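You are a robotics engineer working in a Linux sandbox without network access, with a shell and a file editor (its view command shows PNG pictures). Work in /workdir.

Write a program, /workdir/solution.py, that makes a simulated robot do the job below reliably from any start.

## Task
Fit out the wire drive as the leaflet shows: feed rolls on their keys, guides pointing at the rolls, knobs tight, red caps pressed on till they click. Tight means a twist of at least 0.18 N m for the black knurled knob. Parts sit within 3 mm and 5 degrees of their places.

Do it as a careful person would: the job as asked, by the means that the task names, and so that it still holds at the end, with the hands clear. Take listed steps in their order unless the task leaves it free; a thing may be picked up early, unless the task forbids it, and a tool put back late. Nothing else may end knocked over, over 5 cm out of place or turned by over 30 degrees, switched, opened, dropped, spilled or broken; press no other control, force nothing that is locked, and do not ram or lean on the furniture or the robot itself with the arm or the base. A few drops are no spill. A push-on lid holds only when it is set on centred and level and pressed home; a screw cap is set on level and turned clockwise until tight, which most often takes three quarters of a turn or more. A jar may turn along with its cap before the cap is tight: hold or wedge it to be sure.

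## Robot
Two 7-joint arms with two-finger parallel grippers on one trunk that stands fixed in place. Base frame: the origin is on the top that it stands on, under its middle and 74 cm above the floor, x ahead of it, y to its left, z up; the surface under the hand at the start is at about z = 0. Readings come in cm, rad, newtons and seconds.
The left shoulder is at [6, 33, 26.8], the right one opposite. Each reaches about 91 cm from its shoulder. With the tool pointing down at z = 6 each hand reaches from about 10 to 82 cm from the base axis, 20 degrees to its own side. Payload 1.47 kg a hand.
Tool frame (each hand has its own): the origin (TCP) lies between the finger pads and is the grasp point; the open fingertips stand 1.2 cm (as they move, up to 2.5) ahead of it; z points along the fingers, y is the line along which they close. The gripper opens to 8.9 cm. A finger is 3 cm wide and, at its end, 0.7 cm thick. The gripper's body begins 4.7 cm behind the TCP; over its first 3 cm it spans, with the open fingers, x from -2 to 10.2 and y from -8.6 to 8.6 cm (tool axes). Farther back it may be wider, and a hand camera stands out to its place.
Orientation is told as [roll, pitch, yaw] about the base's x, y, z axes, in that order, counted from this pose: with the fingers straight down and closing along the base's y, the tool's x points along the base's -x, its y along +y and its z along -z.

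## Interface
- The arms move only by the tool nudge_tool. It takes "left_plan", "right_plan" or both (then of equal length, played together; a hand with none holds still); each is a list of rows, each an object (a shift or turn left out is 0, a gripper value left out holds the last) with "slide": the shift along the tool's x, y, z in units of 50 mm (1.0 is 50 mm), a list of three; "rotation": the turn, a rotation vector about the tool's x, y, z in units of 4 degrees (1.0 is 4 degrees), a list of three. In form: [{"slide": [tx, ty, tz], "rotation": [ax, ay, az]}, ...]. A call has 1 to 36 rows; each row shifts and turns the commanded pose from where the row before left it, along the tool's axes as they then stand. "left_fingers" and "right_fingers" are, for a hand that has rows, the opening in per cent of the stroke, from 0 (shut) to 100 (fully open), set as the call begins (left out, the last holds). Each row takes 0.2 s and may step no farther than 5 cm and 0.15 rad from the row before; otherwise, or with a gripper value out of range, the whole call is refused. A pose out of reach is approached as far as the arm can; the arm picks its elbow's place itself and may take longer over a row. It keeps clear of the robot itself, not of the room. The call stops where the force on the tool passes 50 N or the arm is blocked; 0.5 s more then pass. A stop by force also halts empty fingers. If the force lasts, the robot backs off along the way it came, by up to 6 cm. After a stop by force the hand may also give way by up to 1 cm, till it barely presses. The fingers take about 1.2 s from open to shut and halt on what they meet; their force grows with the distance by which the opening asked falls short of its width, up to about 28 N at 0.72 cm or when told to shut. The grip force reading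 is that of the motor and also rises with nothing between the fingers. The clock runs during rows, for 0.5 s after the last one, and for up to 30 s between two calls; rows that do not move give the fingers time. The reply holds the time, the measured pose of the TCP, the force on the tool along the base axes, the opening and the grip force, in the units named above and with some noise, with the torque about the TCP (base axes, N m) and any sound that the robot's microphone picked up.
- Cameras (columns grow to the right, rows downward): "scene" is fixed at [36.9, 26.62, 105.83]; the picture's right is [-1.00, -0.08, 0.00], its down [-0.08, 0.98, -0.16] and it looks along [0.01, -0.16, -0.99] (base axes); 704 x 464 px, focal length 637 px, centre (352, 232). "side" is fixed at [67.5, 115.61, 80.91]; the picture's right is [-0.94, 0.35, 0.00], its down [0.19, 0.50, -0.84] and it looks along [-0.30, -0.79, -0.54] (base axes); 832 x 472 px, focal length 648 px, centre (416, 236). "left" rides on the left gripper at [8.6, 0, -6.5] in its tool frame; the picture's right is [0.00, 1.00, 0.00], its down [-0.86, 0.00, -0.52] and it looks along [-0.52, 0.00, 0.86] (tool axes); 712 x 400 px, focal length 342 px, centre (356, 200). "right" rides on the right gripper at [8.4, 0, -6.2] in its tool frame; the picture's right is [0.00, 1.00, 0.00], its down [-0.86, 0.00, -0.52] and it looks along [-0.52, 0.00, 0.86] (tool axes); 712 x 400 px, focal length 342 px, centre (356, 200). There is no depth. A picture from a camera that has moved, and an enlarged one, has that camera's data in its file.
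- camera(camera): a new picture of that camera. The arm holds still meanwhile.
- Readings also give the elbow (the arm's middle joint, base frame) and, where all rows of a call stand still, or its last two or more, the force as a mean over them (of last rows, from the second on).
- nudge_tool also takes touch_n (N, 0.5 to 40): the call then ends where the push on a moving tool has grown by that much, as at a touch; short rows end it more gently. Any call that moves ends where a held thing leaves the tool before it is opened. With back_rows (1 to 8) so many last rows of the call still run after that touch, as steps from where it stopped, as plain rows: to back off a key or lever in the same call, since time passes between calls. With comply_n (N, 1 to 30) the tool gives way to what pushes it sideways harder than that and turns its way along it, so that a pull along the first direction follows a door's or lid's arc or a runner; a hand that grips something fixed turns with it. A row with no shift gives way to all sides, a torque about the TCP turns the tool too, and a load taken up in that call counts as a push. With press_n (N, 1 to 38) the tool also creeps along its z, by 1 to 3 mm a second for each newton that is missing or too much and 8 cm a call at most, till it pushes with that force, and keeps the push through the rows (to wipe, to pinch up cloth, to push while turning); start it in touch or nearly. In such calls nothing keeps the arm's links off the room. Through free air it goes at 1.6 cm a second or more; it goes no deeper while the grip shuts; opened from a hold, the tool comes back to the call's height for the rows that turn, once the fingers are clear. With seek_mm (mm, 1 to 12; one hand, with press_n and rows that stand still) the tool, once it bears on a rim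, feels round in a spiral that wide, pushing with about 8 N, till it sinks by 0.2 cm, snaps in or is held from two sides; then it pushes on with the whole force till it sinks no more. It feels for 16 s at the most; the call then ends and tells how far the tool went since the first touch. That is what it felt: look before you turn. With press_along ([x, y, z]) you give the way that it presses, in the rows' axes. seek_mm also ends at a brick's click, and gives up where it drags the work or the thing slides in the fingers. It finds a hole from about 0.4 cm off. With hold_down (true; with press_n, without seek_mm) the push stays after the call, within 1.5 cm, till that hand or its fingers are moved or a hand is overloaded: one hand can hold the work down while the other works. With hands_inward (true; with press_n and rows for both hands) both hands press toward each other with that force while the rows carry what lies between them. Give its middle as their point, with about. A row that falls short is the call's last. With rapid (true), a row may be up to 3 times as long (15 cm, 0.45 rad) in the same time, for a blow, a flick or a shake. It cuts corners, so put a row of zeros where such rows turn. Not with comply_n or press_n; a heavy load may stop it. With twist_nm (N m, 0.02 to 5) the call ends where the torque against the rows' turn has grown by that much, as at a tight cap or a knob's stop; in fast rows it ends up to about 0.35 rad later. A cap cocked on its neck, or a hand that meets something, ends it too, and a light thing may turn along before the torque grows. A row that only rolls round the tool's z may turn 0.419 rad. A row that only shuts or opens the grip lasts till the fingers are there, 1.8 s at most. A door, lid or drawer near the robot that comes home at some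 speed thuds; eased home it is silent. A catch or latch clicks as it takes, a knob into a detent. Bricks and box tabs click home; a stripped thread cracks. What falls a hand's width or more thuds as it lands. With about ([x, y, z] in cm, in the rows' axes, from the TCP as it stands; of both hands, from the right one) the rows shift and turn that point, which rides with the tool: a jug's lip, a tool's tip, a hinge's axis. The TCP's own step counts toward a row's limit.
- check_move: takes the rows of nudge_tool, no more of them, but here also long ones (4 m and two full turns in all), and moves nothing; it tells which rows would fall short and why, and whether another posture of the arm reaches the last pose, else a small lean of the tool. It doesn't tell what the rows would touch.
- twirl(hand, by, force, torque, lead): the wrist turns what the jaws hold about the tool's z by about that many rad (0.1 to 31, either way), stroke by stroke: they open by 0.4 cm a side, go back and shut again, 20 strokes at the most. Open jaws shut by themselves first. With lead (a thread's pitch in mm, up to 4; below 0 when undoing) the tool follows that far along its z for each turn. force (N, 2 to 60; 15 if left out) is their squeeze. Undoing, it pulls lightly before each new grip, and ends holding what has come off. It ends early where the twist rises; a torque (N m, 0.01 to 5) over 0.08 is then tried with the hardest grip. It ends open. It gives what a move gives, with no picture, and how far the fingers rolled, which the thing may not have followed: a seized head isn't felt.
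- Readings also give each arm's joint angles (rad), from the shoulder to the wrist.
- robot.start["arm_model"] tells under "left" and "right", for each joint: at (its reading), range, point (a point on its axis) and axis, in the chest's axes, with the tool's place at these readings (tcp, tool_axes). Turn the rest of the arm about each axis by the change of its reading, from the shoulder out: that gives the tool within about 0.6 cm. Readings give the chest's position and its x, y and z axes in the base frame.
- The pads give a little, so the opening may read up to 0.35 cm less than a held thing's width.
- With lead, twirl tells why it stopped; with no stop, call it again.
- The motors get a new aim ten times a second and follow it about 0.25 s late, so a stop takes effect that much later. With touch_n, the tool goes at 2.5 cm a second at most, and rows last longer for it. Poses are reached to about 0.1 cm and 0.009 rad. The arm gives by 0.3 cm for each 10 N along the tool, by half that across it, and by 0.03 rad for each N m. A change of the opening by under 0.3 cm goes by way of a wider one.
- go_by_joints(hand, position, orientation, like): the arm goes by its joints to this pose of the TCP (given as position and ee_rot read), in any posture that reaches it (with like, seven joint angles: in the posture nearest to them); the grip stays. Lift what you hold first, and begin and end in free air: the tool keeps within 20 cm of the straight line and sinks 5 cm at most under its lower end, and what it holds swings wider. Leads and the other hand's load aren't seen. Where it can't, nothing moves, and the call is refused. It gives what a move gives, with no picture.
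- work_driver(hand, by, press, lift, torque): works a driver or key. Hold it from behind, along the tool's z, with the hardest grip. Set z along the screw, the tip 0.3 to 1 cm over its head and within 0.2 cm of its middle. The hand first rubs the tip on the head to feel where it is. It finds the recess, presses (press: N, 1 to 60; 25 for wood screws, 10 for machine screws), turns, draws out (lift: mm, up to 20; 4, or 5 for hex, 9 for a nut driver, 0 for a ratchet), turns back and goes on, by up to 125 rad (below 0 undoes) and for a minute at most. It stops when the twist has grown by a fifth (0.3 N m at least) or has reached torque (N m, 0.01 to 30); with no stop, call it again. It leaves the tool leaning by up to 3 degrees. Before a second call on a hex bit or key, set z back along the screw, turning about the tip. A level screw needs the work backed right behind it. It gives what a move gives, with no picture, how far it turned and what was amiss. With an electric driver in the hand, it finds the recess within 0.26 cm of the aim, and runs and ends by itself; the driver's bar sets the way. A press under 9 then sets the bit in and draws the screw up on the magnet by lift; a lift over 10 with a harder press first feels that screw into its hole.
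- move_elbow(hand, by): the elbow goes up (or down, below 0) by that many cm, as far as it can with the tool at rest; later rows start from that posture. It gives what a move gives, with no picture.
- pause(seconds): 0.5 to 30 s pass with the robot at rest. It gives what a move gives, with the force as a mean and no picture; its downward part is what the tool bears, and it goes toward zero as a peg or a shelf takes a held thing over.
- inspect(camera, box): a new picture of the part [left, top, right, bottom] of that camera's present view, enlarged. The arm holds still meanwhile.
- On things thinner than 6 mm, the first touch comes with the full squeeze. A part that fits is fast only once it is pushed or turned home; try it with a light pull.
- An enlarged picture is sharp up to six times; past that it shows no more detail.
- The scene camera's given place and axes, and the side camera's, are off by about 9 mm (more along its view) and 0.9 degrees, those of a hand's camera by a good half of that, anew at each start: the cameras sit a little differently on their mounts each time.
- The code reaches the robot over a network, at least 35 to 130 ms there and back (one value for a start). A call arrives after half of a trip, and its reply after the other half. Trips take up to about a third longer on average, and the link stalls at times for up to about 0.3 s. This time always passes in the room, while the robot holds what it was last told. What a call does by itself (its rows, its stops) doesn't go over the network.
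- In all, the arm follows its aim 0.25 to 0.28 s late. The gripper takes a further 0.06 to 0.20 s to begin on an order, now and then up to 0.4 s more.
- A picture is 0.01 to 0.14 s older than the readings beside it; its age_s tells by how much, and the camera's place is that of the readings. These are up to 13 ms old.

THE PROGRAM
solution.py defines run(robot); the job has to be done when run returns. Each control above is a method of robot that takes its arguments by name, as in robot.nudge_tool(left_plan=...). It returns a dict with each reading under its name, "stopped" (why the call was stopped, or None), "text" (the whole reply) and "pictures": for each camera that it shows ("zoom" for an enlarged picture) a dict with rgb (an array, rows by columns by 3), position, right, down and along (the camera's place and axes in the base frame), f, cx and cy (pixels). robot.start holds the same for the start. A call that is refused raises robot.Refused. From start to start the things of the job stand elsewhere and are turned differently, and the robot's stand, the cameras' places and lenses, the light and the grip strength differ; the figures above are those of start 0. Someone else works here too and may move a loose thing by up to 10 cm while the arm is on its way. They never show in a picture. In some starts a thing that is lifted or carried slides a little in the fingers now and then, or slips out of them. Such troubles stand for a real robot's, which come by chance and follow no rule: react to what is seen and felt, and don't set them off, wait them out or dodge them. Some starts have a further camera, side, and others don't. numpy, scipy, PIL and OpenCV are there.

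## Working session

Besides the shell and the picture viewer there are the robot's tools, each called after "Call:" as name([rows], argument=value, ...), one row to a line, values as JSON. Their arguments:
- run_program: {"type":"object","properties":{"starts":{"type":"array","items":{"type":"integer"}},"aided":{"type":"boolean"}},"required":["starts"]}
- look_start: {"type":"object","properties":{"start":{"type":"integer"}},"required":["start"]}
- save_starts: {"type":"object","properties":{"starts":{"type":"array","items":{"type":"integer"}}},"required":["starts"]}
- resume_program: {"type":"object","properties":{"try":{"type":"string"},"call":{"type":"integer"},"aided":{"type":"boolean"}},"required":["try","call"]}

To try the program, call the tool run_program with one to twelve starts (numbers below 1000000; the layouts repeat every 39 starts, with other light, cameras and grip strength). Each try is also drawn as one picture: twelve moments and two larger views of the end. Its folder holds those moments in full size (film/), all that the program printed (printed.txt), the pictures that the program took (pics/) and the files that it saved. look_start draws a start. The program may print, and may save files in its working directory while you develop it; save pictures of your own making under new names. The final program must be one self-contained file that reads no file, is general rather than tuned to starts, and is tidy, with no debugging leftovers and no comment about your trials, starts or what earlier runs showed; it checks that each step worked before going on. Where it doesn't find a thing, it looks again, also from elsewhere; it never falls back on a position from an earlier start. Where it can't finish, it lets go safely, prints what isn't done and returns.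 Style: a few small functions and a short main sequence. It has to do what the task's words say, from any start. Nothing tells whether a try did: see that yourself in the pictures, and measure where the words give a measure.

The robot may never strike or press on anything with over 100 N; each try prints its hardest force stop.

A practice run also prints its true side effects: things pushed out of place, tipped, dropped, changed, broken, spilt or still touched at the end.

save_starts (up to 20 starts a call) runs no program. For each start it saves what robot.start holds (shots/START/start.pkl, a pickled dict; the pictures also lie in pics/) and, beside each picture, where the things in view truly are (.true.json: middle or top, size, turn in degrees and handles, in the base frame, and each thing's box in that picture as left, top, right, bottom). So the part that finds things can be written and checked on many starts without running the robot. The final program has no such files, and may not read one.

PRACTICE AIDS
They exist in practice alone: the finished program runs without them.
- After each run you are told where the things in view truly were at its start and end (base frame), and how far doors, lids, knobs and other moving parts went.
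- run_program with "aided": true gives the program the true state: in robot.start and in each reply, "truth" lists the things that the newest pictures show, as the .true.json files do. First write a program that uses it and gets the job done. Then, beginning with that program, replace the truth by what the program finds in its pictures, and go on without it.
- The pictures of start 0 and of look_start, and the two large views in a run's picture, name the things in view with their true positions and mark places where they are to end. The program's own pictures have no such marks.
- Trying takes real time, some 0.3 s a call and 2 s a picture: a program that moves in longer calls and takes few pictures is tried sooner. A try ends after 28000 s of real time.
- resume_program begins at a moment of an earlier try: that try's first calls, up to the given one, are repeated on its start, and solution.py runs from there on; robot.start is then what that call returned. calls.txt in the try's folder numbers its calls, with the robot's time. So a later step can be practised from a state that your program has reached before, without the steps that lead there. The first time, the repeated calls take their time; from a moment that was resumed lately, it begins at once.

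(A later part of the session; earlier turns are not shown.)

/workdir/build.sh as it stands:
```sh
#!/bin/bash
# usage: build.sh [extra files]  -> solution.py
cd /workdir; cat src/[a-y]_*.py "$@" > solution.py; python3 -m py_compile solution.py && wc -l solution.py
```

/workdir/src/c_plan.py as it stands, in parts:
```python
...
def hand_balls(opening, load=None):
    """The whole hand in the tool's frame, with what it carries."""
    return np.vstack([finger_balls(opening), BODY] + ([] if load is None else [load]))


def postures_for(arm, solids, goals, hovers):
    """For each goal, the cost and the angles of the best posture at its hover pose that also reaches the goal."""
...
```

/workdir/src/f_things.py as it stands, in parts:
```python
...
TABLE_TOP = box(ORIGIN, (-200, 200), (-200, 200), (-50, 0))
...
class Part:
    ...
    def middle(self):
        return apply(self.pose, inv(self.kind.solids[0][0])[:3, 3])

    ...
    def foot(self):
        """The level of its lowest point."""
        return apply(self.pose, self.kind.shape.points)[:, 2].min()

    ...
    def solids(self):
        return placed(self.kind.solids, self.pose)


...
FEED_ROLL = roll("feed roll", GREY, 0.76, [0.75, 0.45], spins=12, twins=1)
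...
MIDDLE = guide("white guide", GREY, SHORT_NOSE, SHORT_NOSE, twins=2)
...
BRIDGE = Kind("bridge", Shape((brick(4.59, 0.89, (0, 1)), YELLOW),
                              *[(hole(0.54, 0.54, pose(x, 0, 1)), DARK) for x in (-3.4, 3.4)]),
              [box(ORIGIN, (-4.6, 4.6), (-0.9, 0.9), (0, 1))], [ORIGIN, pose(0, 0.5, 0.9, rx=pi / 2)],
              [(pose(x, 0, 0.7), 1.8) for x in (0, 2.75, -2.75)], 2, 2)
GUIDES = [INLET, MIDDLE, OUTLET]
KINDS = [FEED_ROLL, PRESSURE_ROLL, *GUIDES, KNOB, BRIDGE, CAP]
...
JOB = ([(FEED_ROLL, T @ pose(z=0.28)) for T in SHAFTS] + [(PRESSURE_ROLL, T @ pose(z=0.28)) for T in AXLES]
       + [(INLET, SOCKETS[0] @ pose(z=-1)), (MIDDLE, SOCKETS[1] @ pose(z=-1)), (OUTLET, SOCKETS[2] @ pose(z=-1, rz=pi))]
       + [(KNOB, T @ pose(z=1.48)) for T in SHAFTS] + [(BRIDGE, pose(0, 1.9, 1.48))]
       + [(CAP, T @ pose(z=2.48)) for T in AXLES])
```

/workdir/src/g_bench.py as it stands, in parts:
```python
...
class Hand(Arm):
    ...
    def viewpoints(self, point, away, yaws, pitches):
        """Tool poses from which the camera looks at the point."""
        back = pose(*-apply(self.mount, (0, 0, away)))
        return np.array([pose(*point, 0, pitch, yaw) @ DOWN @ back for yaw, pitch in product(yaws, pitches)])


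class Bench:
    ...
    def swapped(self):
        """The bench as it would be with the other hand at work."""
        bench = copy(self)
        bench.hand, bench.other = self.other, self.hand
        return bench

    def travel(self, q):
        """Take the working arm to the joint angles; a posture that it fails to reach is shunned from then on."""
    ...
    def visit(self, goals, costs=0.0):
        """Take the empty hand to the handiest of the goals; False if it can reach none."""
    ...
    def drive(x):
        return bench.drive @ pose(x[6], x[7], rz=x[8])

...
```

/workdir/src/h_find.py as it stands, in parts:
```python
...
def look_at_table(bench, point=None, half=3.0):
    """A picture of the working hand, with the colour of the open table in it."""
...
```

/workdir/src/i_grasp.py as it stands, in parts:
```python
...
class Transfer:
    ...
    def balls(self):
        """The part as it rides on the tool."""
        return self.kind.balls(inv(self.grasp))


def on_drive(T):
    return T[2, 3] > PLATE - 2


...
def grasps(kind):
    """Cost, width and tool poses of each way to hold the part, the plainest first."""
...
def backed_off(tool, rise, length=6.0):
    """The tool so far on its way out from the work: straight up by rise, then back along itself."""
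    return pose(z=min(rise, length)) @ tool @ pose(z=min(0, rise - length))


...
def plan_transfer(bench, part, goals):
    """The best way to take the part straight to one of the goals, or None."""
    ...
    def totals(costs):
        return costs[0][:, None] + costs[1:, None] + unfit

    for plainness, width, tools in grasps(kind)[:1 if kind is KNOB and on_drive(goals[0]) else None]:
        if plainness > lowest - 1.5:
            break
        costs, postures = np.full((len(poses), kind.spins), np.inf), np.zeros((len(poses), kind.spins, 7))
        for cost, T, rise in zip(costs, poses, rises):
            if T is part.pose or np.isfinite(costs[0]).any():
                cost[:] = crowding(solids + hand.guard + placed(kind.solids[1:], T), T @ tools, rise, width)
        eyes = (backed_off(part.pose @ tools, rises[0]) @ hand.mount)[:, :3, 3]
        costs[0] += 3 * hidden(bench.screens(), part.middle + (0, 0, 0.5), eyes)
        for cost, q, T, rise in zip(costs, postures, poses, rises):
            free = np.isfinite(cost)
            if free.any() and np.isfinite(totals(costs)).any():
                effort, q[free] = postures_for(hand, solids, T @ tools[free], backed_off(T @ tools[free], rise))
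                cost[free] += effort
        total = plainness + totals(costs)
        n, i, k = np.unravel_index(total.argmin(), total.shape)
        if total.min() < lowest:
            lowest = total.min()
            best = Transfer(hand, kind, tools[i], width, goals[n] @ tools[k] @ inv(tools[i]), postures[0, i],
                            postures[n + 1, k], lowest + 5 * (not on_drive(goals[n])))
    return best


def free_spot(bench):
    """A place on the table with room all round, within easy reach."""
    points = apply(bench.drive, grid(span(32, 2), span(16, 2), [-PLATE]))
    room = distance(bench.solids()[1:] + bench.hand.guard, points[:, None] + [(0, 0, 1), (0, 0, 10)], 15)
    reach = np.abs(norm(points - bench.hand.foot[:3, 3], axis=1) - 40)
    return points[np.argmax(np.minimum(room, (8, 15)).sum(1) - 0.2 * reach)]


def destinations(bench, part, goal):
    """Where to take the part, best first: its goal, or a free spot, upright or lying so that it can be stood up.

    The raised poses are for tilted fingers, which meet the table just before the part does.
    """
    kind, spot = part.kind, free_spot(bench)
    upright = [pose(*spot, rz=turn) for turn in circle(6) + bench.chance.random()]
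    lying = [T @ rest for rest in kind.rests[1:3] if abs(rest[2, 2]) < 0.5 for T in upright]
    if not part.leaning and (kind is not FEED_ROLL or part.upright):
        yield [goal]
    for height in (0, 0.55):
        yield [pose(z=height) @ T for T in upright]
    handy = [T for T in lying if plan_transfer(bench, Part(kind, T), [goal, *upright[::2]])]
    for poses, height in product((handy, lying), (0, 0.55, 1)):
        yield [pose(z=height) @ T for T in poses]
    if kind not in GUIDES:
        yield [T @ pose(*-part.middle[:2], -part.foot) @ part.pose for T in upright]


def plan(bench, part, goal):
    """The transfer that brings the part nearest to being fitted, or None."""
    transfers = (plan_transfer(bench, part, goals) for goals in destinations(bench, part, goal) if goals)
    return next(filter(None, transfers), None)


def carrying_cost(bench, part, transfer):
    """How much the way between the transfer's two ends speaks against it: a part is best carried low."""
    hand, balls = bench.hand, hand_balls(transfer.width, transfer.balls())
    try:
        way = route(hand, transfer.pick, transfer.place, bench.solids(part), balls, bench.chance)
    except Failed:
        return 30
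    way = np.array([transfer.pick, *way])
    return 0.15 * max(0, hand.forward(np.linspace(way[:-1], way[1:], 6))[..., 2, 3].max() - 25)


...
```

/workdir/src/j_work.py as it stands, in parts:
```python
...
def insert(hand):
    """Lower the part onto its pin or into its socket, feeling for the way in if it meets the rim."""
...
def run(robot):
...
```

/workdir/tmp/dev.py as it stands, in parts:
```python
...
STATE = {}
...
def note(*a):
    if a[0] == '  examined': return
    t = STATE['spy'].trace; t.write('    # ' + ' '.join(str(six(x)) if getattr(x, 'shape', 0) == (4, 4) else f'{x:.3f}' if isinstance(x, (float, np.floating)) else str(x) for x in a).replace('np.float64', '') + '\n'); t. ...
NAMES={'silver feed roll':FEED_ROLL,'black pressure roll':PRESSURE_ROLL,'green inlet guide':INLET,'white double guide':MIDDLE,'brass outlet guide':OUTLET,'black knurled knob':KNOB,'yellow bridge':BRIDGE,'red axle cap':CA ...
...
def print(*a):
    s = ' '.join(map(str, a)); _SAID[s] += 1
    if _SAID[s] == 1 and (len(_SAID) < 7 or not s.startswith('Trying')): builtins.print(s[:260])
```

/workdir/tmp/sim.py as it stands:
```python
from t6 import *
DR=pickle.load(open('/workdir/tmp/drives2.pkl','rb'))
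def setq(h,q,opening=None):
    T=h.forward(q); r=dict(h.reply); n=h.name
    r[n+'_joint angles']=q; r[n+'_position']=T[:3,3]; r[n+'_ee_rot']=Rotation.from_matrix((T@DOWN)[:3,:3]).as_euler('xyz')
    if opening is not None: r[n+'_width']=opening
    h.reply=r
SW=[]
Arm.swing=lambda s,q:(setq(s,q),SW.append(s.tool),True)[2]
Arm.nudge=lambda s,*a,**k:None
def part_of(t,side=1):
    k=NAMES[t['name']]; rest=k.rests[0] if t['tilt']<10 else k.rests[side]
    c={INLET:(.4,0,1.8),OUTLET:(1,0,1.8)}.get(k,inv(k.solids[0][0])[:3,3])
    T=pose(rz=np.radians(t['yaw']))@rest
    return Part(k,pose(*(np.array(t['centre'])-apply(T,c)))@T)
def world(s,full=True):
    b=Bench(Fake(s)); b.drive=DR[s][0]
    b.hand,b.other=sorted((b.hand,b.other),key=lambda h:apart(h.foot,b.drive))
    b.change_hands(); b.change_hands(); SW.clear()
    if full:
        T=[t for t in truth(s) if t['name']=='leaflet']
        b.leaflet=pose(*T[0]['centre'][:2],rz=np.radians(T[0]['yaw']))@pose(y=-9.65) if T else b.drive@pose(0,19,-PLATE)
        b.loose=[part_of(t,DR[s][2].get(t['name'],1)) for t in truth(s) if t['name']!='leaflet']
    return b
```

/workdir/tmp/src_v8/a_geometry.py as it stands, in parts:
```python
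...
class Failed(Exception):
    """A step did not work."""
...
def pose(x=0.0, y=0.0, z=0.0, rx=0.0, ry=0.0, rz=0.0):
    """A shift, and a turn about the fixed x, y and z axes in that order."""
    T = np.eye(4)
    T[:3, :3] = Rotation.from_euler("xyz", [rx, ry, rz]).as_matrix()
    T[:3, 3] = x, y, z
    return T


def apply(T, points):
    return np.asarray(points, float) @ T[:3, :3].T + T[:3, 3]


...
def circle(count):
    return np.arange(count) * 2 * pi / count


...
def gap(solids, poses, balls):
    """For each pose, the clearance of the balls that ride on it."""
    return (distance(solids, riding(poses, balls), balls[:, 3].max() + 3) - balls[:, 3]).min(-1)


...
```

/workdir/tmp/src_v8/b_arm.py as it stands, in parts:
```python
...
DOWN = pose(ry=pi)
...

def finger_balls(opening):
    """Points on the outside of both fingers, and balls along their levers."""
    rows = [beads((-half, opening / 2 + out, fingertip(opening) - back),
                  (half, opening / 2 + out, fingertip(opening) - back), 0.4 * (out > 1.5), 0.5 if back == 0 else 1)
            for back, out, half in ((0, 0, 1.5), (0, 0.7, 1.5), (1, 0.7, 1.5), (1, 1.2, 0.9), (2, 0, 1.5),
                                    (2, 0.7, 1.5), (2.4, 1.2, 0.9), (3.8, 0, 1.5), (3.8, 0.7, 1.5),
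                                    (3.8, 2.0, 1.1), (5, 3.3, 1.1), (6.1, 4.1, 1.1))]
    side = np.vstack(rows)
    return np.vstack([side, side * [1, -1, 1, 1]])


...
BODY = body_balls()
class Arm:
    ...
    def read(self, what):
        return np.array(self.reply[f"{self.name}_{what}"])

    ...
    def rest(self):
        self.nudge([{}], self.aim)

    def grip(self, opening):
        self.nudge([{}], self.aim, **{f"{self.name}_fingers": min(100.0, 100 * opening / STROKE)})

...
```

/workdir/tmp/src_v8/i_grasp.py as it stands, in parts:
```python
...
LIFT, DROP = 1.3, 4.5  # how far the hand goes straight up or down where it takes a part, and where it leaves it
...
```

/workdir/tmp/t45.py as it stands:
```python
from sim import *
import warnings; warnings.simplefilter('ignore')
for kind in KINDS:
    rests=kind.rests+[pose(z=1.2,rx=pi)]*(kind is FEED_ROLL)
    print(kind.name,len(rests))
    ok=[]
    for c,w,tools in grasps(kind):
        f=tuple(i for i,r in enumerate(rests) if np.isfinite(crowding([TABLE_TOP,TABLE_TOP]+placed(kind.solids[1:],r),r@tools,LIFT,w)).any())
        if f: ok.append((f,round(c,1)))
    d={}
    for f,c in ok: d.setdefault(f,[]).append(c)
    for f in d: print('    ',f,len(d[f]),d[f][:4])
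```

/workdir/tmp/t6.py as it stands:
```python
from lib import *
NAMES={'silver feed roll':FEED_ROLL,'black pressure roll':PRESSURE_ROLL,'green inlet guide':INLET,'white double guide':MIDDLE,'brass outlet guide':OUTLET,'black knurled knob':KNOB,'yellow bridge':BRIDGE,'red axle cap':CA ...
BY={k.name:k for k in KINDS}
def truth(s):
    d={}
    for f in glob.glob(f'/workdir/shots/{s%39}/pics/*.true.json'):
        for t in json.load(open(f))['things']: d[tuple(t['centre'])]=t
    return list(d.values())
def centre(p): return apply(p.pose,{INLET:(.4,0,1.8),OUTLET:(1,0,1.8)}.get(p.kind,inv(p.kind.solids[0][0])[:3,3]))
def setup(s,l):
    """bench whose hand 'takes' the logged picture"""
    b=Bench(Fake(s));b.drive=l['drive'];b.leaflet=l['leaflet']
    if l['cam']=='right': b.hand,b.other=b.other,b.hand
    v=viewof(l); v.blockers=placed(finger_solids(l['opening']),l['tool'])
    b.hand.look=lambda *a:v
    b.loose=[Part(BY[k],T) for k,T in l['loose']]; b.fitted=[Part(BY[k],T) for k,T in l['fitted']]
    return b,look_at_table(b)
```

```bash
cd /workdir/tmp; export OMP_NUM_THREADS=1; cat > t49.py <<'E'
from sim import *
import warnings; warnings.simplefilter('ignore')
b=world(32); print(b.hand.name, six(b.drive), b.hand.foot[:3,3], b.other.foot[:3,3])
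for bb in (b,b.swapped()):
    s=free_spot(bb); print(bb.hand.name,s,norm(s-bb.hand.foot[:3,3]),apply(inv(b.drive),s))
h=b.hand
for tilt in (1.05,-1.05,1.15,-1.15):
  print('tilt',tilt)
  for r in (25,30,35,40,45,50,55,60,65,70):
    T=np.array([h.foot@pose(r,0,1.5)@pose(rz=y)@pose(ry=tilt)@DOWN for y in circle(24)])
    c,q=postures_for(h,[TABLE_TOP],T,backed_off(T,LIFT))
    print(r,''.join('.' if np.isinf(x) else str(min(9,int(x))) for x in c), gap([TABLE_TOP],T[0],BODY))
E
python3 t49.py
```

```text
left [  32.885   23.75     7.8      0.       0.    -135.104] [ 6.   32.98  0.  ] [  6.   -33.02   0.  ]
left [32.926 46.377 -0.   ] 30.0752115790008 [-16.  -16.   -7.8]
right [13.06   9.644 -0.   ] 43.244345653909434 [24.  -4.  -7.8]
tilt 1.05
25 0000000123.....321000000 0.957232666015625
30 0000000112.....211000000 0.957232666015625
35 00000000122...2210000000 0.957232666015625
40 000000001112.21110000000 0.957232666015625
45 ..000000011222110000000. 0.957232666015625
50 ....00000111210000000... 0.957232666015625
55 .....000001120000000.... 0.957232666015625
60 .....100000120000001.... 0.957232666015625
65 ......0000011000000..... 0.957232666015625
70 .......00001100000...... 0.957232666015625
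tilt -1.05
25 ...3100000000000000013.. -5.348024368286133
30 ...2100000000000000012.. -5.348024368286133
35 ...1000000000000000001.. -5.348024368286133
40 .21000000000000000000013 -5.348024368286133
45 31100000000...0000000001 -5.348024368286133
50 200000000.......00000000 -5.348024368286133
55 20000000.........0000000 -5.348024368286133
60 20000001.........1000000 -5.348024368286133
65 1000000...........000000 -5.348024368286133
70 100000.............00000 -5.348024368286133
tilt 1.15
25 00000001224...4311000000 -0.0704257965087891
30 0000000112.....211000000 -0.0704257965087891
35 00000000122....110000000 -0.0704257965087891
40 10000000122...3310000000 -0.0704257965087891
45 ...000001112.211000000.. -0.0704257965087891
50 ....00000111311100000... -0.0704257965087891
55 .....000011121000000.... -0.0704257965087891
60 ......0000112100000..... -0.0704257965087891
65 ......0000012100000..... -0.0704257965087891
70 .......00001200000...... -0.0704257965087891
tilt -1.15
25 ..421000000000000000134. -6.415470123291016
30 ...2000000000000000002.. -6.415470123291016
35 ...1000000000000000001.. -6.415470123291016
40 ..100000000000000000001. -6.415470123291016
45 .110000000.....000000011 -6.415470123291016
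50 310000000.......00000000 -6.415470123291016
55 20000000.........0000000 -6.415470123291016
60 2000000...........000000 -6.415470123291016
65 2000000...........000000 -6.415470123291016
70 200000.............00000 -6.415470123291016
```

```bash
cd /workdir/tmp; export OMP_NUM_THREADS=1; nproc; cat > t50.py <<'E'
from sim import *
import warnings,cProfile,pstats; warnings.simplefilter('ignore')
b=world(32).swapped()
p=Part(MIDDLE,pose(13,9.6,rz=1)@MIDDLE.rests[2]); b.loose=[x for x in b.loose if x.kind is not MIDDLE]+[p]
cProfile.run('tr=plan(b,p,b.drive@JOB[5][1])','/tmp/prof'); print(tr and tr.cost)
pstats.Stats('/tmp/prof').sort_stats('cumtime').print_stats(16)
E
python3 t50.py | cut -c1-130
```

```text
1
10.085805563162095
Tue Dec 22 14:58:02 2026    /tmp/prof

         21996509 function calls in 21.418 seconds

   Ordered by: cumulative time
   List reduced from 199 to 16 due to restriction <16>

   ncalls  tottime  percall  cumtime  percall filename:lineno(function)
        1    0.000    0.000   21.418   21.418 {built-in method builtins.exec}
        1    0.000    0.000   21.418   21.418 <string>:1(<module>)
        1    0.000    0.000   21.417   21.417 solution:1350(plan)
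        1    0.000    0.000   21.417   21.417 {built-in method builtins.next}
        5    0.000    0.000   21.417    4.283 solution:1352(<genexpr>)
       16    0.367    0.023   21.410    1.338 solution:1291(plan_transfer)
        5    0.001    0.000   16.769    3.354 solution:1331(destinations)
     8649    0.169    0.000   11.747    0.001 solution:1277(crowding)
    17848    0.370    0.000    9.297    0.001 solution:152(finger_balls)
   214176    0.990    0.000    8.139    0.000 solution:122(beads)
     8649    0.021    0.000    4.412    0.001 solution:351(hand_balls)
     7103    0.021    0.000    3.480    0.000 solution:827(screens)
     7103    1.853    0.000    3.376    0.000 solution:111(hidden)
    92968    0.642    0.000    3.193    0.000 solution:69(box)
```

```bash
cd /workdir; export OMP_NUM_THREADS=1; python3 - <<'E'
import sys; sys.path.insert(0,'tmp'); from sub import sub
sub('b','def finger_balls(opening):','@cache\ndef finger_balls(opening):')
sub('i','''        eyes = (backed_off(part.pose @ tools, rises[0]) @ hand.mount)[:, :3, 3]
''','''        if np.isinf(totals(costs)).all():
            continue
        eyes = (backed_off(part.pose @ tools, rises[0]) @ hand.mount)[:, :3, 3]
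''')
sub('i','''postures[n + 1, k], lowest + 5 * (not on_drive(goals[n])))''','''postures[n + 1, k], lowest)''')
s=open('src/i_grasp.py').read()
a=s.index('def destinations('); b=s.index('def carrying_cost(')
s=s[:a]+'''def destinations(bench, part, goal):
    """Where to take the part, with the cost of that detour: its goal, or a free spot, upright or lying.

    The raised poses are for tilted fingers, which meet the table just before the part does.
    """
    kind, spot = part.kind, free_spot(bench)
    upright = [pose(*spot, rz=turn) for turn in circle(6) + bench.chance.random()]
    lying = [T @ rest for rest in kind.rests[1:3] if abs(rest[2, 2]) < 0.5 for T in upright]
    if not part.leaning and (kind is not FEED_ROLL or part.upright):
        yield 0, [goal]
    for height in (0, 0.55):
        yield 5 + 10 * height, [pose(z=height) @ T for T in upright]
    handy = [T for T in lying if plan_transfer(bench, Part(kind, T), [goal, *upright[::2]])]
    for (detour, poses), height in product(((10, handy), (30, lying)), (0, 0.55, 1)):
        yield detour + 5 * height, [pose(z=height) @ T for T in poses]
    if kind not in GUIDES:
        yield 50, [T @ pose(*-part.middle[:2], -part.foot) @ part.pose for T in upright]


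def plan(bench, part, goal):
    """The transfer that brings the part nearest to being fitted, or None."""
    for detour, goals in destinations(bench, part, goal):
        transfer = goals and plan_transfer(bench, part, goals)
        if transfer:
            transfer.cost += detour
            return transfer
    return None


'''+s[b:]
open('src/i_grasp.py','w').write(s)
E
cd tmp; python3 t50.py | head -20| cut -c1-130;  time python3 t47.py s 26 4; time python3 t11.py 2 9 28 29
```

```text
15.085805563162095
Tue Dec 22 14:58:21 2026    /tmp/prof

         3019055 function calls in 3.999 seconds

   Ordered by: cumulative time
   List reduced from 197 to 16 due to restriction <16>

   ncalls  tottime  percall  cumtime  percall filename:lineno(function)
        1    0.000    0.000    3.999    3.999 {built-in method builtins.exec}
        1    0.000    0.000    3.999    3.999 <string>:1(<module>)
        1    0.000    0.000    3.998    3.998 solution:1353(plan)
       16    0.102    0.006    3.992    0.249 solution:1292(plan_transfer)
        5    0.000    0.000    3.187    0.637 solution:1334(destinations)
     8649    0.101    0.000    2.380    0.000 solution:1278(crowding)
    10349    0.041    0.000    2.000    0.000 solution:106(gap)
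    10406    1.220    0.000    1.880    0.000 solution:87(distance)
       41    0.004    0.000    1.012    0.025 solution:357(postures_for)
       82    0.072    0.001    0.900    0.011 solution:220(inverse)
       41    0.003    0.000    0.670    0.016 solution:236(solve)
4 L 27 cap 2 [18.7 -5.6] [ 42.2 -33.8] 10s 26t66/24^>11t0/90
26 L 32 white guide 2 [27.7  6.4] [17.7 -0.3] 80s 23>13>13>13>13>13>13>13> LOOP
9 36s F1 F1^60 F2 F6t14w^49 [drag]16t14>13t60/30W 5 3 2 4w 3 3 2
2 57s 7t30 5w 3 F2 [drag]43>13>16t60/30>2 5 2 1 1 4 3 2
28 21s 4 3 2 2 [drag]16>10t60/30 4 3 4w 4w 4 3 3
29 37s 3 6w 2 F1^59 17>13t60/30W 5 3 4w 4w^33 4 2 7w^33
real	1m20.279s
user	1m30.047s
sys	0m0.112s

real	1m34.760s
user	2m31.038s
sys	0m0.430s
```

```bash
cd /workdir; export OMP_NUM_THREADS=1; python3 - <<'E'
import sys; sys.path.insert(0,'tmp'); from sub import sub
sub('i','hand_balls(width)) > 0.12)','hand_balls(width)) > 0.11)')
E
cd tmp; python3 - <<'E'
from sim import *
k=MIDDLE
for c,w,tools in grasps(k):
    if abs(c-5.33)<.02: print(c,w,gap([TABLE_TOP],k.rests[1]@tools,hand_balls(w)), Part(k,k.rests[1]).foot)
for k in KINDS: print(k.name,[round(Part(k,r).foot,3) for r in k.rests])
E
python3 t45.py | grep -v "^     (.,) "; time python3 t47.py r 0 60
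```

```text
5.33 2.0 [-6.088 -9.728] 0.01000000000000012
5.33 2.0 [ -4.179 -11.637] 0.01000000000000012
5.33 2.0 [-15.389   0.129] 0.01000000000000012
5.33 2.0 [-13.48  -1.78] 0.01000000000000012
feed roll [np.float64(0.0), np.float64(0.01)]
pressure roll [np.float64(0.0), np.float64(0.01)]
green guide [np.float64(0.0), np.float64(0.01), np.float64(0.01), np.float64(0.01)]
white guide [np.float64(0.0), np.float64(0.01), np.float64(0.01), np.float64(0.01)]
brass guide [np.float64(0.0), np.float64(0.01), np.float64(0.01), np.float64(0.01), np.float64(0.01)]
knob [np.float64(0.0), np.float64(0.05), np.float64(0.0)]
bridge [np.float64(0.0), np.float64(0.01)]
cap [np.float64(0.0), np.float64(-0.0), np.float64(0.0)]
feed roll 3
     (0, 1) 2 [np.float64(5.9), np.float64(6.2)]
     (1, 2) 1 [np.float64(10.4)]
pressure roll 2
     (0, 1) 2 [np.float64(5.9), np.float64(6.2)]
green guide 4
     (1, 2) 40 [2.4, 3.2, 3.3, 3.3]
     (0, 1, 2) 1 [np.float64(5.3)]
white guide 4
     (1, 2) 40 [2.4, 3.2, 3.3, 3.3]
     (0, 1, 2) 1 [np.float64(5.3)]
brass guide 5
     (1, 2) 40 [2.4, 3.2, 3.3, 3.3]
     (0, 4) 7 [np.float64(3.7), np.float64(4.5), np.float64(5.9), np.float64(6.0)]
     (0, 1, 2) 1 [np.float64(5.3)]
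knob 3
     (0, 1) 4 [np.float64(3.0), np.float64(3.7), np.float64(4.2), np.float64(4.6)]
bridge 2
cap 3
1 L 17 brass guide 0 [20.1 10.4] [ 54.4 -30.5] 0s 2
0 L 32 knob 1 [ -4.5 -10.5] [28.6 34.4] 4s 11t60/30>1
2 L 31 pressure roll 1 [-12.7   0.7] [17.4 -0.2] 31s 28t30/0>9t24/66
3 L 30 feed roll 1 [-34.1 -18.3] [44.2 53.8] 32s 12t30/60>2
5 L 25 bridge 1 [ -5. -12.] [ 14.5 -14.9] 2s [drag]topple
4 L 27 cap 2 [18.7 -5.6] [ 42.2 -33.8] 12s 26t66/24^>11t0/90
7 L 36 knob 0 [-0.2 -7.8] [ 23.7 -24.7] 3s 4
8 L 27 pressure roll 0 [-9.7 -9.9] [ 19.1 -16.7] 4s 6t14/14
9 L 16 cap 1 [ 6.3 17.4] [ 49.7 -15.9] 1s 12t0/90
10 L 29 cap 2 [12.5  3.8] [ 35.3 -37.4] 8s 27t60/30^>11t0/90
6 L 16 brass guide 4 [20.8  2.4] [ 49.2 -36.7] 24s [drag]15t30/60>3
12 L 23 pressure roll 0 [-24.4   8.5] [21.6 -0.4] 0s 2
13 L 34 cap 0 [15.  -4.4] [ 27.2 -35.1] 2s 2
14 L 5 bridge 1 [-14.  -4.] [13.1 -2.6] 1s [drag]topple
15 L 36 knob 1 [24.2 -6.5] [ 24.9 -49.1] 9s 14t24/66>2
16 L 20 brass guide 4 [28.3 11.5] [ 61.  -28.6] 2s 12t60/30>2
11 L 5 feed roll 2 [-27.2 -25. ] [-11.   -8.2] 26s 62t66/66>24t66/24>15t24/66>2
18 L 33 green guide 3 [-10.4  10.5] [ 42.1 -14.5] 8s [drag]topple
17 L 28 cap 1 [10.5 -8.2] [ 23.3 -35.6] 24s [drag]20t24/24>9t60/30
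19 L 22 white guide 0 [12.7 -0.6] [ 26.1 -32.8] 9s 8t45/45
21 L 11 bridge 1 [-13.9   8.9] [49.  20.4] 2s [drag]topple
20 L 33 pressure roll 1 [-21.5  -3.5] [28.1 -3.5] 5s 9t24/66
22 L 29 green guide 3 [ 8.5 10. ] [ 41.5 -33.4] 8s [drag]topple
23 L 1 knob 1 [ 25.9 -13.2] [ 41.8 -44.3] 9s 9t60/30>1
24 L 14 pressure roll 1 [-22.4   1.1] [10.7  7. ] 2s 10t16/74
26 L 32 white guide 2 [27.7  6.4] [17.7 -0.3] 17s 23>15t60/30>4
27 L 0 knob 2 [16.1 -0.6] [21.1  5.7] 6s 44t60/30^>10t30/60>1
28 L 25 cap 0 [-4.8  7. ] [ 33.5 -15.3] 11s [drag]3
29 L 36 feed roll 1 [ -7.1 -16.3] [ 15.1 -17.8] 1s 12t30/60>2
25 L 19 feed roll 1 [-16.9  -0.9] [ 20.2 -12.5] 39s 19t24/24>14t60/30^>2
31 L 20 cap 2 [ 6.6 10.1] [ 44.8 -14.2] 13s 26t66/24^>8t60/30
30 L 4 pressure roll 1 [-14.3  -1.3] [42.  34.6] 28s 17>8t24/66
33 L 33 white guide 3 [ 8.1 10.5] [ 42.1 -33. ] 7s [drag]topple
34 L 2 feed roll 0 [ -0.7 -12.9] [ 23.2 -32.2] 6s 5
35 L 3 green guide 3 [-3.1 -8.6] [ 24.7 -20.4] 8s [drag]topple
32 L 33 feed roll 1 [-12.1  -7.6] [ 24.  -12.8] 42s 20t30/30>15t24/66>3
36 L 14 pressure roll 1 [-12.1  -4.1] [14.3 -3.9] 12s [drag]10t24/66
37 L 6 knob 1 [ -0.6 -12.6] [24.5 25.9] 8s 13t30/60>1
38 L 9 white guide 2 [19.6 12.7] [ 48.6 -14.4] 5s 16t60/30>4
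39 L 38 brass guide 4 [21.2  1.2] [ 32.5 -46.2] 8s 12t60/30>3
40 L 21 knob 1 [ 27.5 -19.6] [ 12.  -52.6] 9s 39t24/24>11t30/60>3
42 L 3 bridge 1 [-17.  -7.] [16.  -9.4] 2s [drag]topple
41 L 25 cap 2 [12.8 -3.5] [ 22.9 -32.8] 8s 26t66/24^>11t0/90
43 L 19 knob 2 [-12.3  -5.6] [ 20.2 -19.1] 19s 44t66/24[there is no clear way]45t66/24^>11t30/60>1
45 L 36 brass guide 3 [12.5 -0.7] [ 30.7 -37.5] 7s [drag]topple
46 L 19 cap 2 [ 6.5 11.3] [ 45.4 -20.1] 13s 26t60/30^>11t0/90
44 L 25 feed roll 2 [-14.3   3.7] [30.3 -5.8] 41s 62t60/60>62t66/66>62t60/60>62t66/66>25t60/30^>12t24/66>4
47 L 3 knob 1 [28.4 -9.4] [ 46.3 -43.4] 8s 10t30/60>1
48 L 4 green guide 3 [5.  7.5] [34.5 14.8] 8s [drag]topple
50 L 29 bridge 1 [-18.8  -2.6] [28.9 -6.2] 2s [drag]topple
51 L 14 cap 1 [22.9 -1.5] [ 41.  -26.7] 3s 11t0/90
49 L 1 green guide 1 [13.3 14.7] [ 52.8 -15.7] 12s 13>12t60/30
52 L 37 knob 1 [ 15.2 -11.9] [ 19.7 -35.3] 4s 39t24/24>9t60/30>1
53 L 28 feed roll 2 [-11.1 -12.9] [ 18.6 -14. ] 7s 22t66/24>14t60/30^>2
55 L 37 bridge 0 [-20.2   3.7] [35.1  0.2] 0s 4
54 L 11 pressure roll 1 [-17.1  12.5] [53.7 20.2] 8s 8t30/60
56 L 13 knob 2 [12.8 -6.9] [ 19.6 -37.8] 3s 45t60/30^>9t60/30>3
58 L 19 pressure roll 0 [-24.4  -0.6] [15.  -7.1] 0s 3
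59 L 29 knob 2 [  2.8 -10.8] [ 20.7 -27.8] 3s 45t66/24^>10t30/60>2
57 L 2 knob 2 [20.6 -3.3] [ 45.  -40.7] 10s 44t66/24^>11t30/60>1
real	5m8.404s
user	10m2.829s
sys	0m0.897s
```

```bash
cd /workdir; export OMP_NUM_THREADS=1; python3 - <<'E'
import sys; sys.path.insert(0,'tmp'); from sub import sub
sub('i','[goal, *upright[::2]]','[*upright[::2], goal]')
E
cat > tmp/drop2.py <<'E'

_carry = carry
DONE = set()
def carry(bench):
    hand, hold = bench.hand, bench.hand.hold; n = len(bench.fitted)
    if 'rng' not in STATE:
        STATE['rng'] = rng = np.random.default_rng(int(abs(hand.robot.start['left_position'][0]) * 100 + abs(hand.robot.start['right_position'][1]) * 100))
        STATE['steps'] = {int(rng.integers(2)), int(rng.integers(2, 9)), 9, int(rng.integers(10, 12))}
    rng = STATE['rng']
    if n in DONE or n not in STATE['steps'] or not on_drive(hold.goal): return _carry(bench)
    DONE.add(n); kind = hold.kind; spot, solids = free_spot(bench), bench.solids()
    tilt = pi / 2 if kind is BRIDGE or rng.random() < .3 else 2.5
    for tilt in (tilt, 2.2, 1.9, pi / 2):
      for z in (4, 6, 8, 10, 13, 17, 22):
        goals = np.array([pose(*spot[:2], z, rz=a) @ pose(rx=s * tilt) @ pose(rz=b) for a in circle(12) for s in (1, -1) for b in circle(1 if kind is BRIDGE else 4)])
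        tools = goals @ hold.grasp
        ok = gap(solids + hand.guard, tools, hand_balls(hold.width + 1.5, hold.balls())) > .7
        if not ok.any(): continue
        cost, q = postures_for(hand, solids, tools[ok], tools[ok])
        for i in np.argsort(cost)[:min(2, np.isfinite(cost).sum())]:
            try: bench.travel(q[i])
            except Failed: continue
            hand.grip(hold.width + 1.5); hand.rest()
            try: bench.visit(hand.viewpoints(spot, 30, circle(8), (0.25,)))
            except Failed: pass
            look_at_table(bench)
            builtins.print('drop', kind.name, [t['tilt'] for t in STATE['truth'] if NAMES.get(t['name']) is kind and norm(t['centre'] - spot) < 12], end='; ')
            note("DROPPED", kind.name, tilt, z, spot, [(t['centre'], t['tilt']) for t in STATE['truth'] if NAMES.get(t['name']) is kind])
            raise Failed("dropped")
    return _carry(bench)
E
./build.sh tmp/dev.py tmp/drop2.py
```

```text
1902 solution.py
```

Call:
run_program(starts=[22,23,24,0,3,6,11,16], aided=true)

```text
start 22: the program ran to its end; ended at 1867 s after 1023 calls; force stops 0; side effects: none; picture: runs/038_start22/film.png
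truly, at the start (base frame, cm): silver feed roll middle [15.9, -19.7, 0.6], turned 132.0 degrees; black pressure roll middle [38.5, -4.3, 0.6], turned -130.0 degrees; silver feed roll middle [8.8, 2.0, 0.6], turned 123.0 degrees; black pressure roll middle [26.5, -1.1, 0.6], turned -110.0 degrees; yellow bridge middle [29.1, 15.7, 0.5], turned -36.0 degrees; green inlet guide middle [35.9, -25.2, 1.8], turned 128.0 degrees; white double guide middle [29.8, -36.6, 1.8], turned 18.0 degrees; brass outlet guide middle [44.4, -36.5, 1.8], turned 97.0 degrees; black knurled knob middle [9.7, -19.7, 1.3], turned -94.0 degrees; red axle cap middle [36.1, -31.3, 0.8], turned -27.0 degrees; black knurled knob middle [23.8, -37.1, 1.3], turned -171.0 degrees; red axle cap middle [27.2, -42.5, 0.8], turned 26.0 degrees; leaflet middle [58.5, -27.9, 13.3], turned -92.0 degrees
truly, at the end (base frame, cm): silver feed roll middle [24.6, -16.6, 8.7], turned 179.0 degrees; black pressure roll middle [38.5, -4.3, 0.6], turned -130.0 degrees; silver feed roll middle [18.3, 8.0, 0.6], turned 9.0 degrees; black pressure roll middle [26.5, -1.1, 0.6], turned -110.0 degrees; yellow bridge middle [29.1, 15.7, 0.5], turned -36.0 degrees; green inlet guide middle [35.9, -25.2, 1.8], turned 128.0 degrees; white double guide middle [29.8, -36.6, 1.8], turned 18.0 degrees; brass outlet guide middle [44.4, -36.5, 1.8], turned 97.0 degrees; black knurled knob middle [9.7, -19.7, 1.3], turned -94.0 degrees; red axle cap middle [36.1, -31.3, 0.8], turned -27.0 degrees; black knurled knob middle [23.8, -37.1, 1.3], turned -171.0 degrees; red axle cap middle [27.2, -42.5, 0.8], turned 26.0 degrees
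drop feed roll [90]; Trying again: dropped.
Trying again: the right arm did not arrive (stopped (right hand): the held thing left the tool; the commanded pose is now the measured one).
Trying again: the feed roll is not where it was seen.
Trying again: there is no clear way for the left arm.
Stopped: the feed roll could not be fitted. Not fitted: feed roll, pressure roll, pressure roll, green guide, white guide, brass guide, knob, knob, bridge, cap, cap.
cpu 712 pictures 352 calls 1020

start 23: the program ran to its end; ended at 1769 s after 894 calls; force stops 0; side effects: none; picture: runs/038_start23/film.png
truly, at the start (base frame, cm): silver feed roll middle [13.9, -24.0, 0.6], turned -153.0 degrees; black pressure roll middle [27.8, -7.0, 0.6], turned -15.0 degrees; silver feed roll middle [16.1, -16.2, 0.6], turned -87.0 degrees; black pressure roll middle [14.6, -2.7, 0.6], turned -79.0 degrees; yellow bridge middle [28.3, -35.4, 0.5], turned -154.0 degrees; green inlet guide middle [40.2, -36.2, 1.8], turned -43.0 degrees; white double guide middle [47.4, -27.8, 1.8], turned 167.0 degrees; brass outlet guide middle [56.3, -48.8, 1.8], turned 73.0 degrees; black knurled knob middle [22.2, -44.4, 1.3], turned -176.0 degrees; red axle cap middle [36.4, -38.7, 0.8], turned -171.0 degrees; black knurled knob middle [35.4, -50.3, 1.3], turned 145.0 degrees; red axle cap middle [43.2, -47.0, 0.8], turned 148.0 degrees; leaflet middle [41.6, 0.8, 13.3], turned -48.0 degrees
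truly, at the end (base frame, cm): silver feed roll middle [29.1, -22.7, 8.7], turned -137.0 degrees; black pressure roll middle [31.8, -19.9, 8.7], turned -60.0 degrees; silver feed roll middle [33.9, -27.4, 8.7], turned -75.0 degrees; black pressure roll middle [36.6, -24.7, 8.7], turned -136.0 degrees; yellow bridge middle [15.6, 0.5, 0.9], turned -110.0 degrees; green inlet guide middle [27.6, -18.4, 8.6], turned -45.0 degrees; white double guide middle [32.8, -23.7, 8.6], turned 135.0 degrees; brass outlet guide middle [37.7, -28.5, 8.6], turned 135.0 degrees; black knurled knob middle [33.9, -27.4, 10.6], turned -179.0 degrees; red axle cap middle [36.4, -38.7, 0.8], turned -171.0 degrees; black knurled knob middle [29.1, -22.6, 10.6], turned 155.0 degrees; red axle cap middle [43.2, -47.0, 0.8], turned 148.0 degrees
drop feed roll []; Trying again: dropped.
Trying again: the feed roll is not where it was seen.
drop knob [0]; Trying again: the knob is not where it was seen.
drop bridge [90]; Trying again: the bridge is not where it was seen.
Stopped: the bridge could not be fitted. Not fitted: bridge, cap, cap.
cpu 280 pictures 210 calls 880

start 24: the program ran to its end; ended at 2914 s after 1679 calls; force stops 0; side effects: none; picture: runs/038_start24/film.png
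truly, at the start (base frame, cm): silver feed roll middle [17.2, -21.9, 0.6], turned -97.0 degrees; black pressure roll middle [15.5, -12.2, 0.6], turned -44.0 degrees; silver feed roll middle [5.9, -18.5, 0.6], turned 175.0 degrees; black pressure roll middle [19.6, -3.3, 0.6], turned -6.0 degrees; yellow bridge middle [30.7, -3.9, 0.5], turned 52.0 degrees; green inlet guide middle [48.8, -27.1, 1.8], turned 60.0 degrees; white double guide middle [56.8, -25.3, 1.8], turned -119.0 degrees; brass outlet guide middle [60.9, -33.3, 1.8], turned -108.0 degrees; black knurled knob middle [49.6, -45.7, 1.3], turned -106.0 degrees; red axle cap middle [38.4, -37.2, 0.8], turned -115.0 degrees; black knurled knob middle [25.5, -45.2, 1.3], turned -136.0 degrees; red axle cap middle [38.6, -48.1, 0.8], turned -80.0 degrees; leaflet middle [55.6, -2.8, 13.3], turned -43.0 degrees
truly, at the end (base frame, cm): silver feed roll middle [29.2, -22.6, 8.7], turned -137.0 degrees; black pressure roll middle [15.5, -12.2, 0.6], turned -44.0 degrees; silver feed roll middle [37.1, 8.8, 0.8], turned -29.0 degrees; black pressure roll middle [19.6, -3.3, 0.6], turned -6.0 degrees; yellow bridge middle [30.7, -3.9, 0.5], turned 52.0 degrees; green inlet guide middle [48.8, -27.1, 1.8], turned 60.0 degrees; white double guide middle [56.8, -25.3, 1.8], turned -119.0 degrees; brass outlet guide middle [60.9, -33.3, 1.8], turned -108.0 degrees; black knurled knob middle [49.6, -45.7, 1.3], turned -106.0 degrees; red axle cap middle [38.4, -37.2, 0.8], turned -115.0 degrees; black knurled knob middle [25.5, -45.2, 1.3], turned -136.0 degrees; red axle cap middle [38.6, -48.1, 0.8], turned -80.0 degrees
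Trying again: there is no clear way for the right arm.
drop feed roll []; Trying again: dropped.
Trying again: the feed roll is not where it was seen.
Trying again: no feed roll has been found.
Stopped: the feed roll could not be fitted. Not fitted: feed roll, pressure roll, pressure roll, green guide, white guide, brass guide, knob, knob, bridge, cap, cap.
cpu 997 pictures 576 calls 1673

start 0: the program ran to its end; ended at 2186 s after 1303 calls; force stops 0; side effects: none; picture: runs/038_start0/film.png
truly, at the start (base frame, cm): silver feed roll middle [33.3, 35.2, 0.6], turned 143.0 degrees; black pressure roll middle [46.7, 25.5, 0.6], turned -168.0 degrees; silver feed roll middle [42.2, 35.3, 0.6], turned 86.0 degrees; black pressure roll middle [58.0, 29.3, 0.6], turned -54.0 degrees; yellow bridge middle [26.6, 26.4, 0.5], turned -156.0 degrees; green inlet guide middle [30.9, -0.9, 1.8], turned 163.0 degrees; white double guide middle [33.8, -8.0, 1.8], turned -144.0 degrees; brass outlet guide middle [10.3, 2.4, 1.8], turned 40.0 degrees; black knurled knob middle [13.3, 15.2, 1.3], turned -151.0 degrees; red axle cap middle [13.2, -0.7, 0.8], turned -137.0 degrees; black knurled knob middle [21.3, 9.6, 1.3], turned -8.0 degrees; red axle cap middle [16.7, -17.8, 0.8], turned -129.0 degrees; leaflet middle [60.4, 3.7, 13.3], turned -135.0 degrees
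truly, at the end (base frame, cm): silver feed roll middle [33.9, 20.4, 8.7], turned 138.0 degrees; black pressure roll middle [46.7, 25.5, 0.6], turned -168.0 degrees; silver feed roll middle [94.1, 12.1, 1.8], turned -25.0 degrees; black pressure roll middle [58.1, 29.0, 0.6], turned -56.0 degrees; yellow bridge middle [26.6, 26.4, 0.5], turned -156.0 degrees; green inlet guide middle [30.9, -0.9, 1.8], turned 163.0 degrees; white double guide middle [33.8, -8.0, 1.8], turned -144.0 degrees; brass outlet guide middle [10.3, 2.4, 1.8], turned 40.0 degrees; black knurled knob middle [13.3, 15.2, 1.3], turned -151.0 degrees; red axle cap middle [13.2, -0.7, 0.8], turned -137.0 degrees; black knurled knob middle [21.3, 9.6, 1.3], turned -8.0 degrees; red axle cap middle [16.7, -17.8, 0.8], turned -129.0 degrees
Trying again: the fingers did not get the feed roll.
solution.py:332: UserWarning: Gimbal lock detected. Setting third angle to zero since it is not possible to uniquely determine all angles.
  return all(self.hop(start, end) for start, end in zip(stops, stops[1:]))
drop feed roll []; Trying again: dropped.
Trying again: the feed roll is not where it was seen.
Stopped: the feed roll could not be fitted. Not fitted: feed roll, pressure roll, pressure roll, green guide, white guide, brass guide, knob, knob, bridge, cap, cap.
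cpu 677 pictures 441 calls 1299

start 3: the program ran to its end; ended at 2175 s after 1268 calls; force stops 0; side effects: drive feed on the floor; picture: runs/038_start3/film.png
truly, at the start (base frame, cm): silver feed roll middle [14.1, 0.1, 0.6], turned 49.0 degrees; black pressure roll middle [30.1, -1.1, 0.6], turned 65.0 degrees; silver feed roll middle [18.5, -10.8, 0.6], turned 20.0 degrees; black pressure roll middle [16.4, 6.6, 0.6], turned -64.0 degrees; yellow bridge middle [7.6, -7.4, 0.5], turned 104.0 degrees; green inlet guide middle [49.4, -22.7, 2.0], turned 45.0 degrees; white double guide middle [63.7, -23.9, 1.8], turned -75.0 degrees; brass outlet guide middle [55.5, -27.9, 2.0], turned 45.0 degrees; black knurled knob middle [44.0, -35.4, 1.3], turned 51.0 degrees; red axle cap middle [46.5, -19.1, 0.8], turned 21.0 degrees; black knurled knob middle [54.0, -42.5, 1.3], turned -151.0 degrees; red axle cap middle [51.9, -32.2, 0.8], turned 86.0 degrees; leaflet middle [52.7, 3.7, 13.3], turned -53.0 degrees
truly, at the end (base frame, cm): silver feed roll middle [29.2, -15.5, 8.7], turned -135.0 degrees; black pressure roll middle [30.1, -1.1, 0.6], turned 65.0 degrees; silver feed roll middle [193.4, -157.0, -72.2], turned 75.0 degrees; black pressure roll middle [16.4, 6.6, 0.6], turned -64.0 degrees; yellow bridge middle [7.6, -7.4, 0.5], turned 104.0 degrees; green inlet guide middle [49.4, -22.7, 2.0], turned 45.0 degrees; white double guide middle [63.7, -23.9, 1.8], turned -75.0 degrees; brass outlet guide middle [55.5, -27.9, 2.0], turned 45.0 degrees; black knurled knob middle [44.0, -35.4, 1.3], turned 51.0 degrees; red axle cap middle [46.5, -19.1, 0.8], turned 21.0 degrees; black knurled knob middle [54.0, -42.5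, 1.3], turned -151.0 degrees; red axle cap middle [51.9, -32.2, 0.8], turned 86.0 degrees
drop feed roll []; Trying again: dropped.
Trying again: the feed roll is not where it was seen.
Trying again: no feed roll has been found.
Stopped: the feed roll could not be fitted. Not fitted: feed roll, pressure roll, pressure roll, green guide, white guide, brass guide, knob, knob, bridge, cap, cap.
cpu 729 pictures 435 calls 1257

start 6: the program ran to its end; ended at 2289 s after 1318 calls; force stops 0; side effects: none; picture: runs/038_start6/film.png
truly, at the start (base frame, cm): silver feed roll middle [43.3, 29.5, 0.6], turned 3.0 degrees; black pressure roll middle [46.7, 16.1, 0.6], turned -6.0 degrees; silver feed roll middle [50.1, 35.2, 0.6], turned -176.0 degrees; black pressure roll middle [53.2, 25.5, 0.6], turned 39.0 degrees; yellow bridge middle [37.1, 36.3, 0.5], turned -36.0 degrees; green inlet guide middle [24.0, 7.0, 1.8], turned -160.0 degrees; white double guide middle [23.7, -2.5, 2.0], turned -45.0 degrees; brass outlet guide middle [21.6, -6.0, 2.0], turned -45.0 degrees; black knurled knob middle [21.6, 31.5, 1.3], turned -98.0 degrees; red axle cap middle [19.8, 15.5, 0.8], turned 102.0 degrees; black knurled knob middle [21.5, 20.2, 1.3], turned 146.0 degrees; red axle cap middle [33.0, 1.2, 0.8], turned 74.0 degrees; leaflet middle [58.9, 5.7, 13.3], turned -140.0 degrees
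truly, at the end (base frame, cm): silver feed roll middle [36.0, 37.4, 1.3], turned -18.0 degrees; black pressure roll middle [46.7, 16.1, 0.6], turned -6.0 degrees; silver feed roll middle [34.0, 20.4, 8.7], turned 134.0 degrees; black pressure roll middle [53.2, 25.5, 0.6], turned 39.0 degrees; yellow bridge middle [36.4, 35.4, 0.5], turned -22.0 degrees; green inlet guide middle [24.0, 7.0, 1.8], turned -160.0 degrees; white double guide middle [23.7, -2.5, 2.0], turned -45.0 degrees; brass outlet guide middle [21.6, -6.0, 2.0], turned -47.0 degrees; black knurled knob middle [21.6, 31.5, 1.3], turned -98.0 degrees; red axle cap middle [19.8, 15.5, 0.8], turned 102.0 degrees; black knurled knob middle [21.5, 20.2, 1.3], turned 146.0 degrees; red axle cap middle [33.0, 1.2, 0.8], turned 74.0 degrees
drop feed roll []; Trying again: dropped.
Trying again: the feed roll is not where it was seen.
Trying again: the fingers did not get the feed roll.
Stopped: the feed roll could not be fitted. Not fitted: feed roll, pressure roll, pressure roll, green guide, white guide, brass guide, knob, knob, bridge, cap, cap.
cpu 766 pictures 453 calls 1314

start 11: the program ran to its end; ended at 2467 s after 1421 calls; force stops 0; side effects: drive feed on the floor; picture: runs/038_start11/film.png
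truly, at the start (base frame, cm): silver feed roll middle [38.1, 31.7, 0.6], turned -108.0 degrees; black pressure roll middle [47.6, 22.6, 0.6], turned 103.0 degrees; silver feed roll middle [52.0, 42.0, 0.6], turned 160.0 degrees; black pressure roll middle [47.1, 35.6, 0.6], turned -99.0 degrees; yellow bridge middle [61.8, 33.4, 0.5], turned -56.0 degrees; green inlet guide middle [26.8, 0.1, 2.0], turned -45.0 degrees; white double guide middle [35.3, -2.7, 1.8], turned 30.0 degrees; brass outlet guide middle [20.2, -7.7, 1.8], turned -24.0 degrees; black knurled knob middle [17.4, 27.5, 1.3], turned -101.0 degrees; red axle cap middle [23.5, 7.2, 0.8], turned -33.0 degrees; black knurled knob middle [11.4, -2.0, 1.3], turned -132.0 degrees; red axle cap middle [16.0, -14.9, 0.8], turned -118.0 degrees; leaflet middle [54.6, -1.7, 13.3], turned -136.0 degrees
truly, at the end (base frame, cm): silver feed roll middle [108.2, 33.6, -73.4], turned -16.0 degrees; black pressure roll middle [47.6, 22.6, 0.6], turned 103.0 degrees; silver feed roll middle [33.9, 20.4, 8.7], turned 135.0 degrees; black pressure roll middle [47.1, 35.6, 0.6], turned -99.0 degrees; yellow bridge middle [61.8, 33.4, 0.5], turned -56.0 degrees; green inlet guide middle [26.8, 0.1, 2.0], turned -45.0 degrees; white double guide middle [35.3, -2.7, 1.8], turned 30.0 degrees; brass outlet guide middle [20.2, -7.7, 1.8], turned -24.0 degrees; black knurled knob middle [17.4, 27.5, 1.3], turned -101.0 degrees; red axle cap middle [23.5, 7.2, 0.8], turned -33.0 degrees; black knurled knob middle [11.4, -2.0, 1.3], turned -132.0 degrees; red axle cap middle [16.0, -14.9, 0.8], turned -118.0 degrees
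drop feed roll []; Trying again: dropped.
Trying again: the feed roll is not where it was seen.
Trying again: the fingers did not get the feed roll.
Stopped: the feed roll could not be fitted. Not fitted: feed roll, pressure roll, pressure roll, green guide, white guide, brass guide, knob, knob, bridge, cap, cap.
cpu 854 pictures 489 calls 1421

start 16: the program ran to its end; ended at 2724 s after 1590 calls; force stops 0; side effects: drive feed on the floor; picture: runs/038_start16/film.png
truly, at the start (base frame, cm): silver feed roll middle [17.4, -8.7, 0.6], turned -128.0 degrees; black pressure roll middle [20.0, -15.6, 0.6], turned -38.0 degrees; silver feed roll middle [7.7, -4.1, 0.6], turned 12.0 degrees; black pressure roll middle [23.2, -4.0, 0.6], turned -34.0 degrees; yellow bridge middle [23.5, -31.0, 0.5], turned -26.0 degrees; green inlet guide middle [48.2, -17.4, 1.8], turned 94.0 degrees; white double guide middle [51.3, -38.4, 1.8], turned 23.0 degrees; brass outlet guide middle [64.7, -40.0, 1.8], turned 20.0 degrees; black knurled knob middle [35.1, -43.1, 1.3], turned -56.0 degrees; red axle cap middle [51.1, -26.4, 0.8], turned -69.0 degrees; black knurled knob middle [43.3, -51.0, 1.3], turned -69.0 degrees; red axle cap middle [59.6, -30.2, 0.8], turned -22.0 degrees; leaflet middle [52.7, -1.8, 13.3], turned -44.0 degrees
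truly, at the end (base frame, cm): silver feed roll middle [140.7, -98.6, -72.1], turned -41.0 degrees; black pressure roll middle [20.0, -15.6, 0.6], turned -38.0 degrees; silver feed roll middle [29.1, -22.7, 8.7], turned -135.0 degrees; black pressure roll middle [23.2, -4.0, 0.6], turned -34.0 degrees; yellow bridge middle [23.5, -31.0, 0.5], turned -26.0 degrees; green inlet guide middle [50.0, -22.1, 1.8], turned -137.0 degrees; white double guide middle [51.3, -38.4, 1.8], turned 23.0 degrees; brass outlet guide middle [64.7, -40.0, 1.8], turned 20.0 degrees; black knurled knob middle [35.1, -43.1, 1.3], turned -56.0 degrees; red axle cap middle [51.1, -26.4, 0.8], turned -69.0 degrees; black knurled knob middle [43.3, -51.0, 1.3], turned -69.0 degrees; red axle cap middle [59.6, -30.2, 0.8], turned -22.0 degrees
drop feed roll []; Trying again: dropped.
Trying again: the feed roll is not where it was seen.
Trying again: no feed roll has been found.
Stopped: the feed roll could not be fitted. Not fitted: feed roll, pressure roll, pressure roll, green guide, white guide, brass guide, knob, knob, bridge, cap, cap.
cpu 889 pictures 528 calls 1588
```

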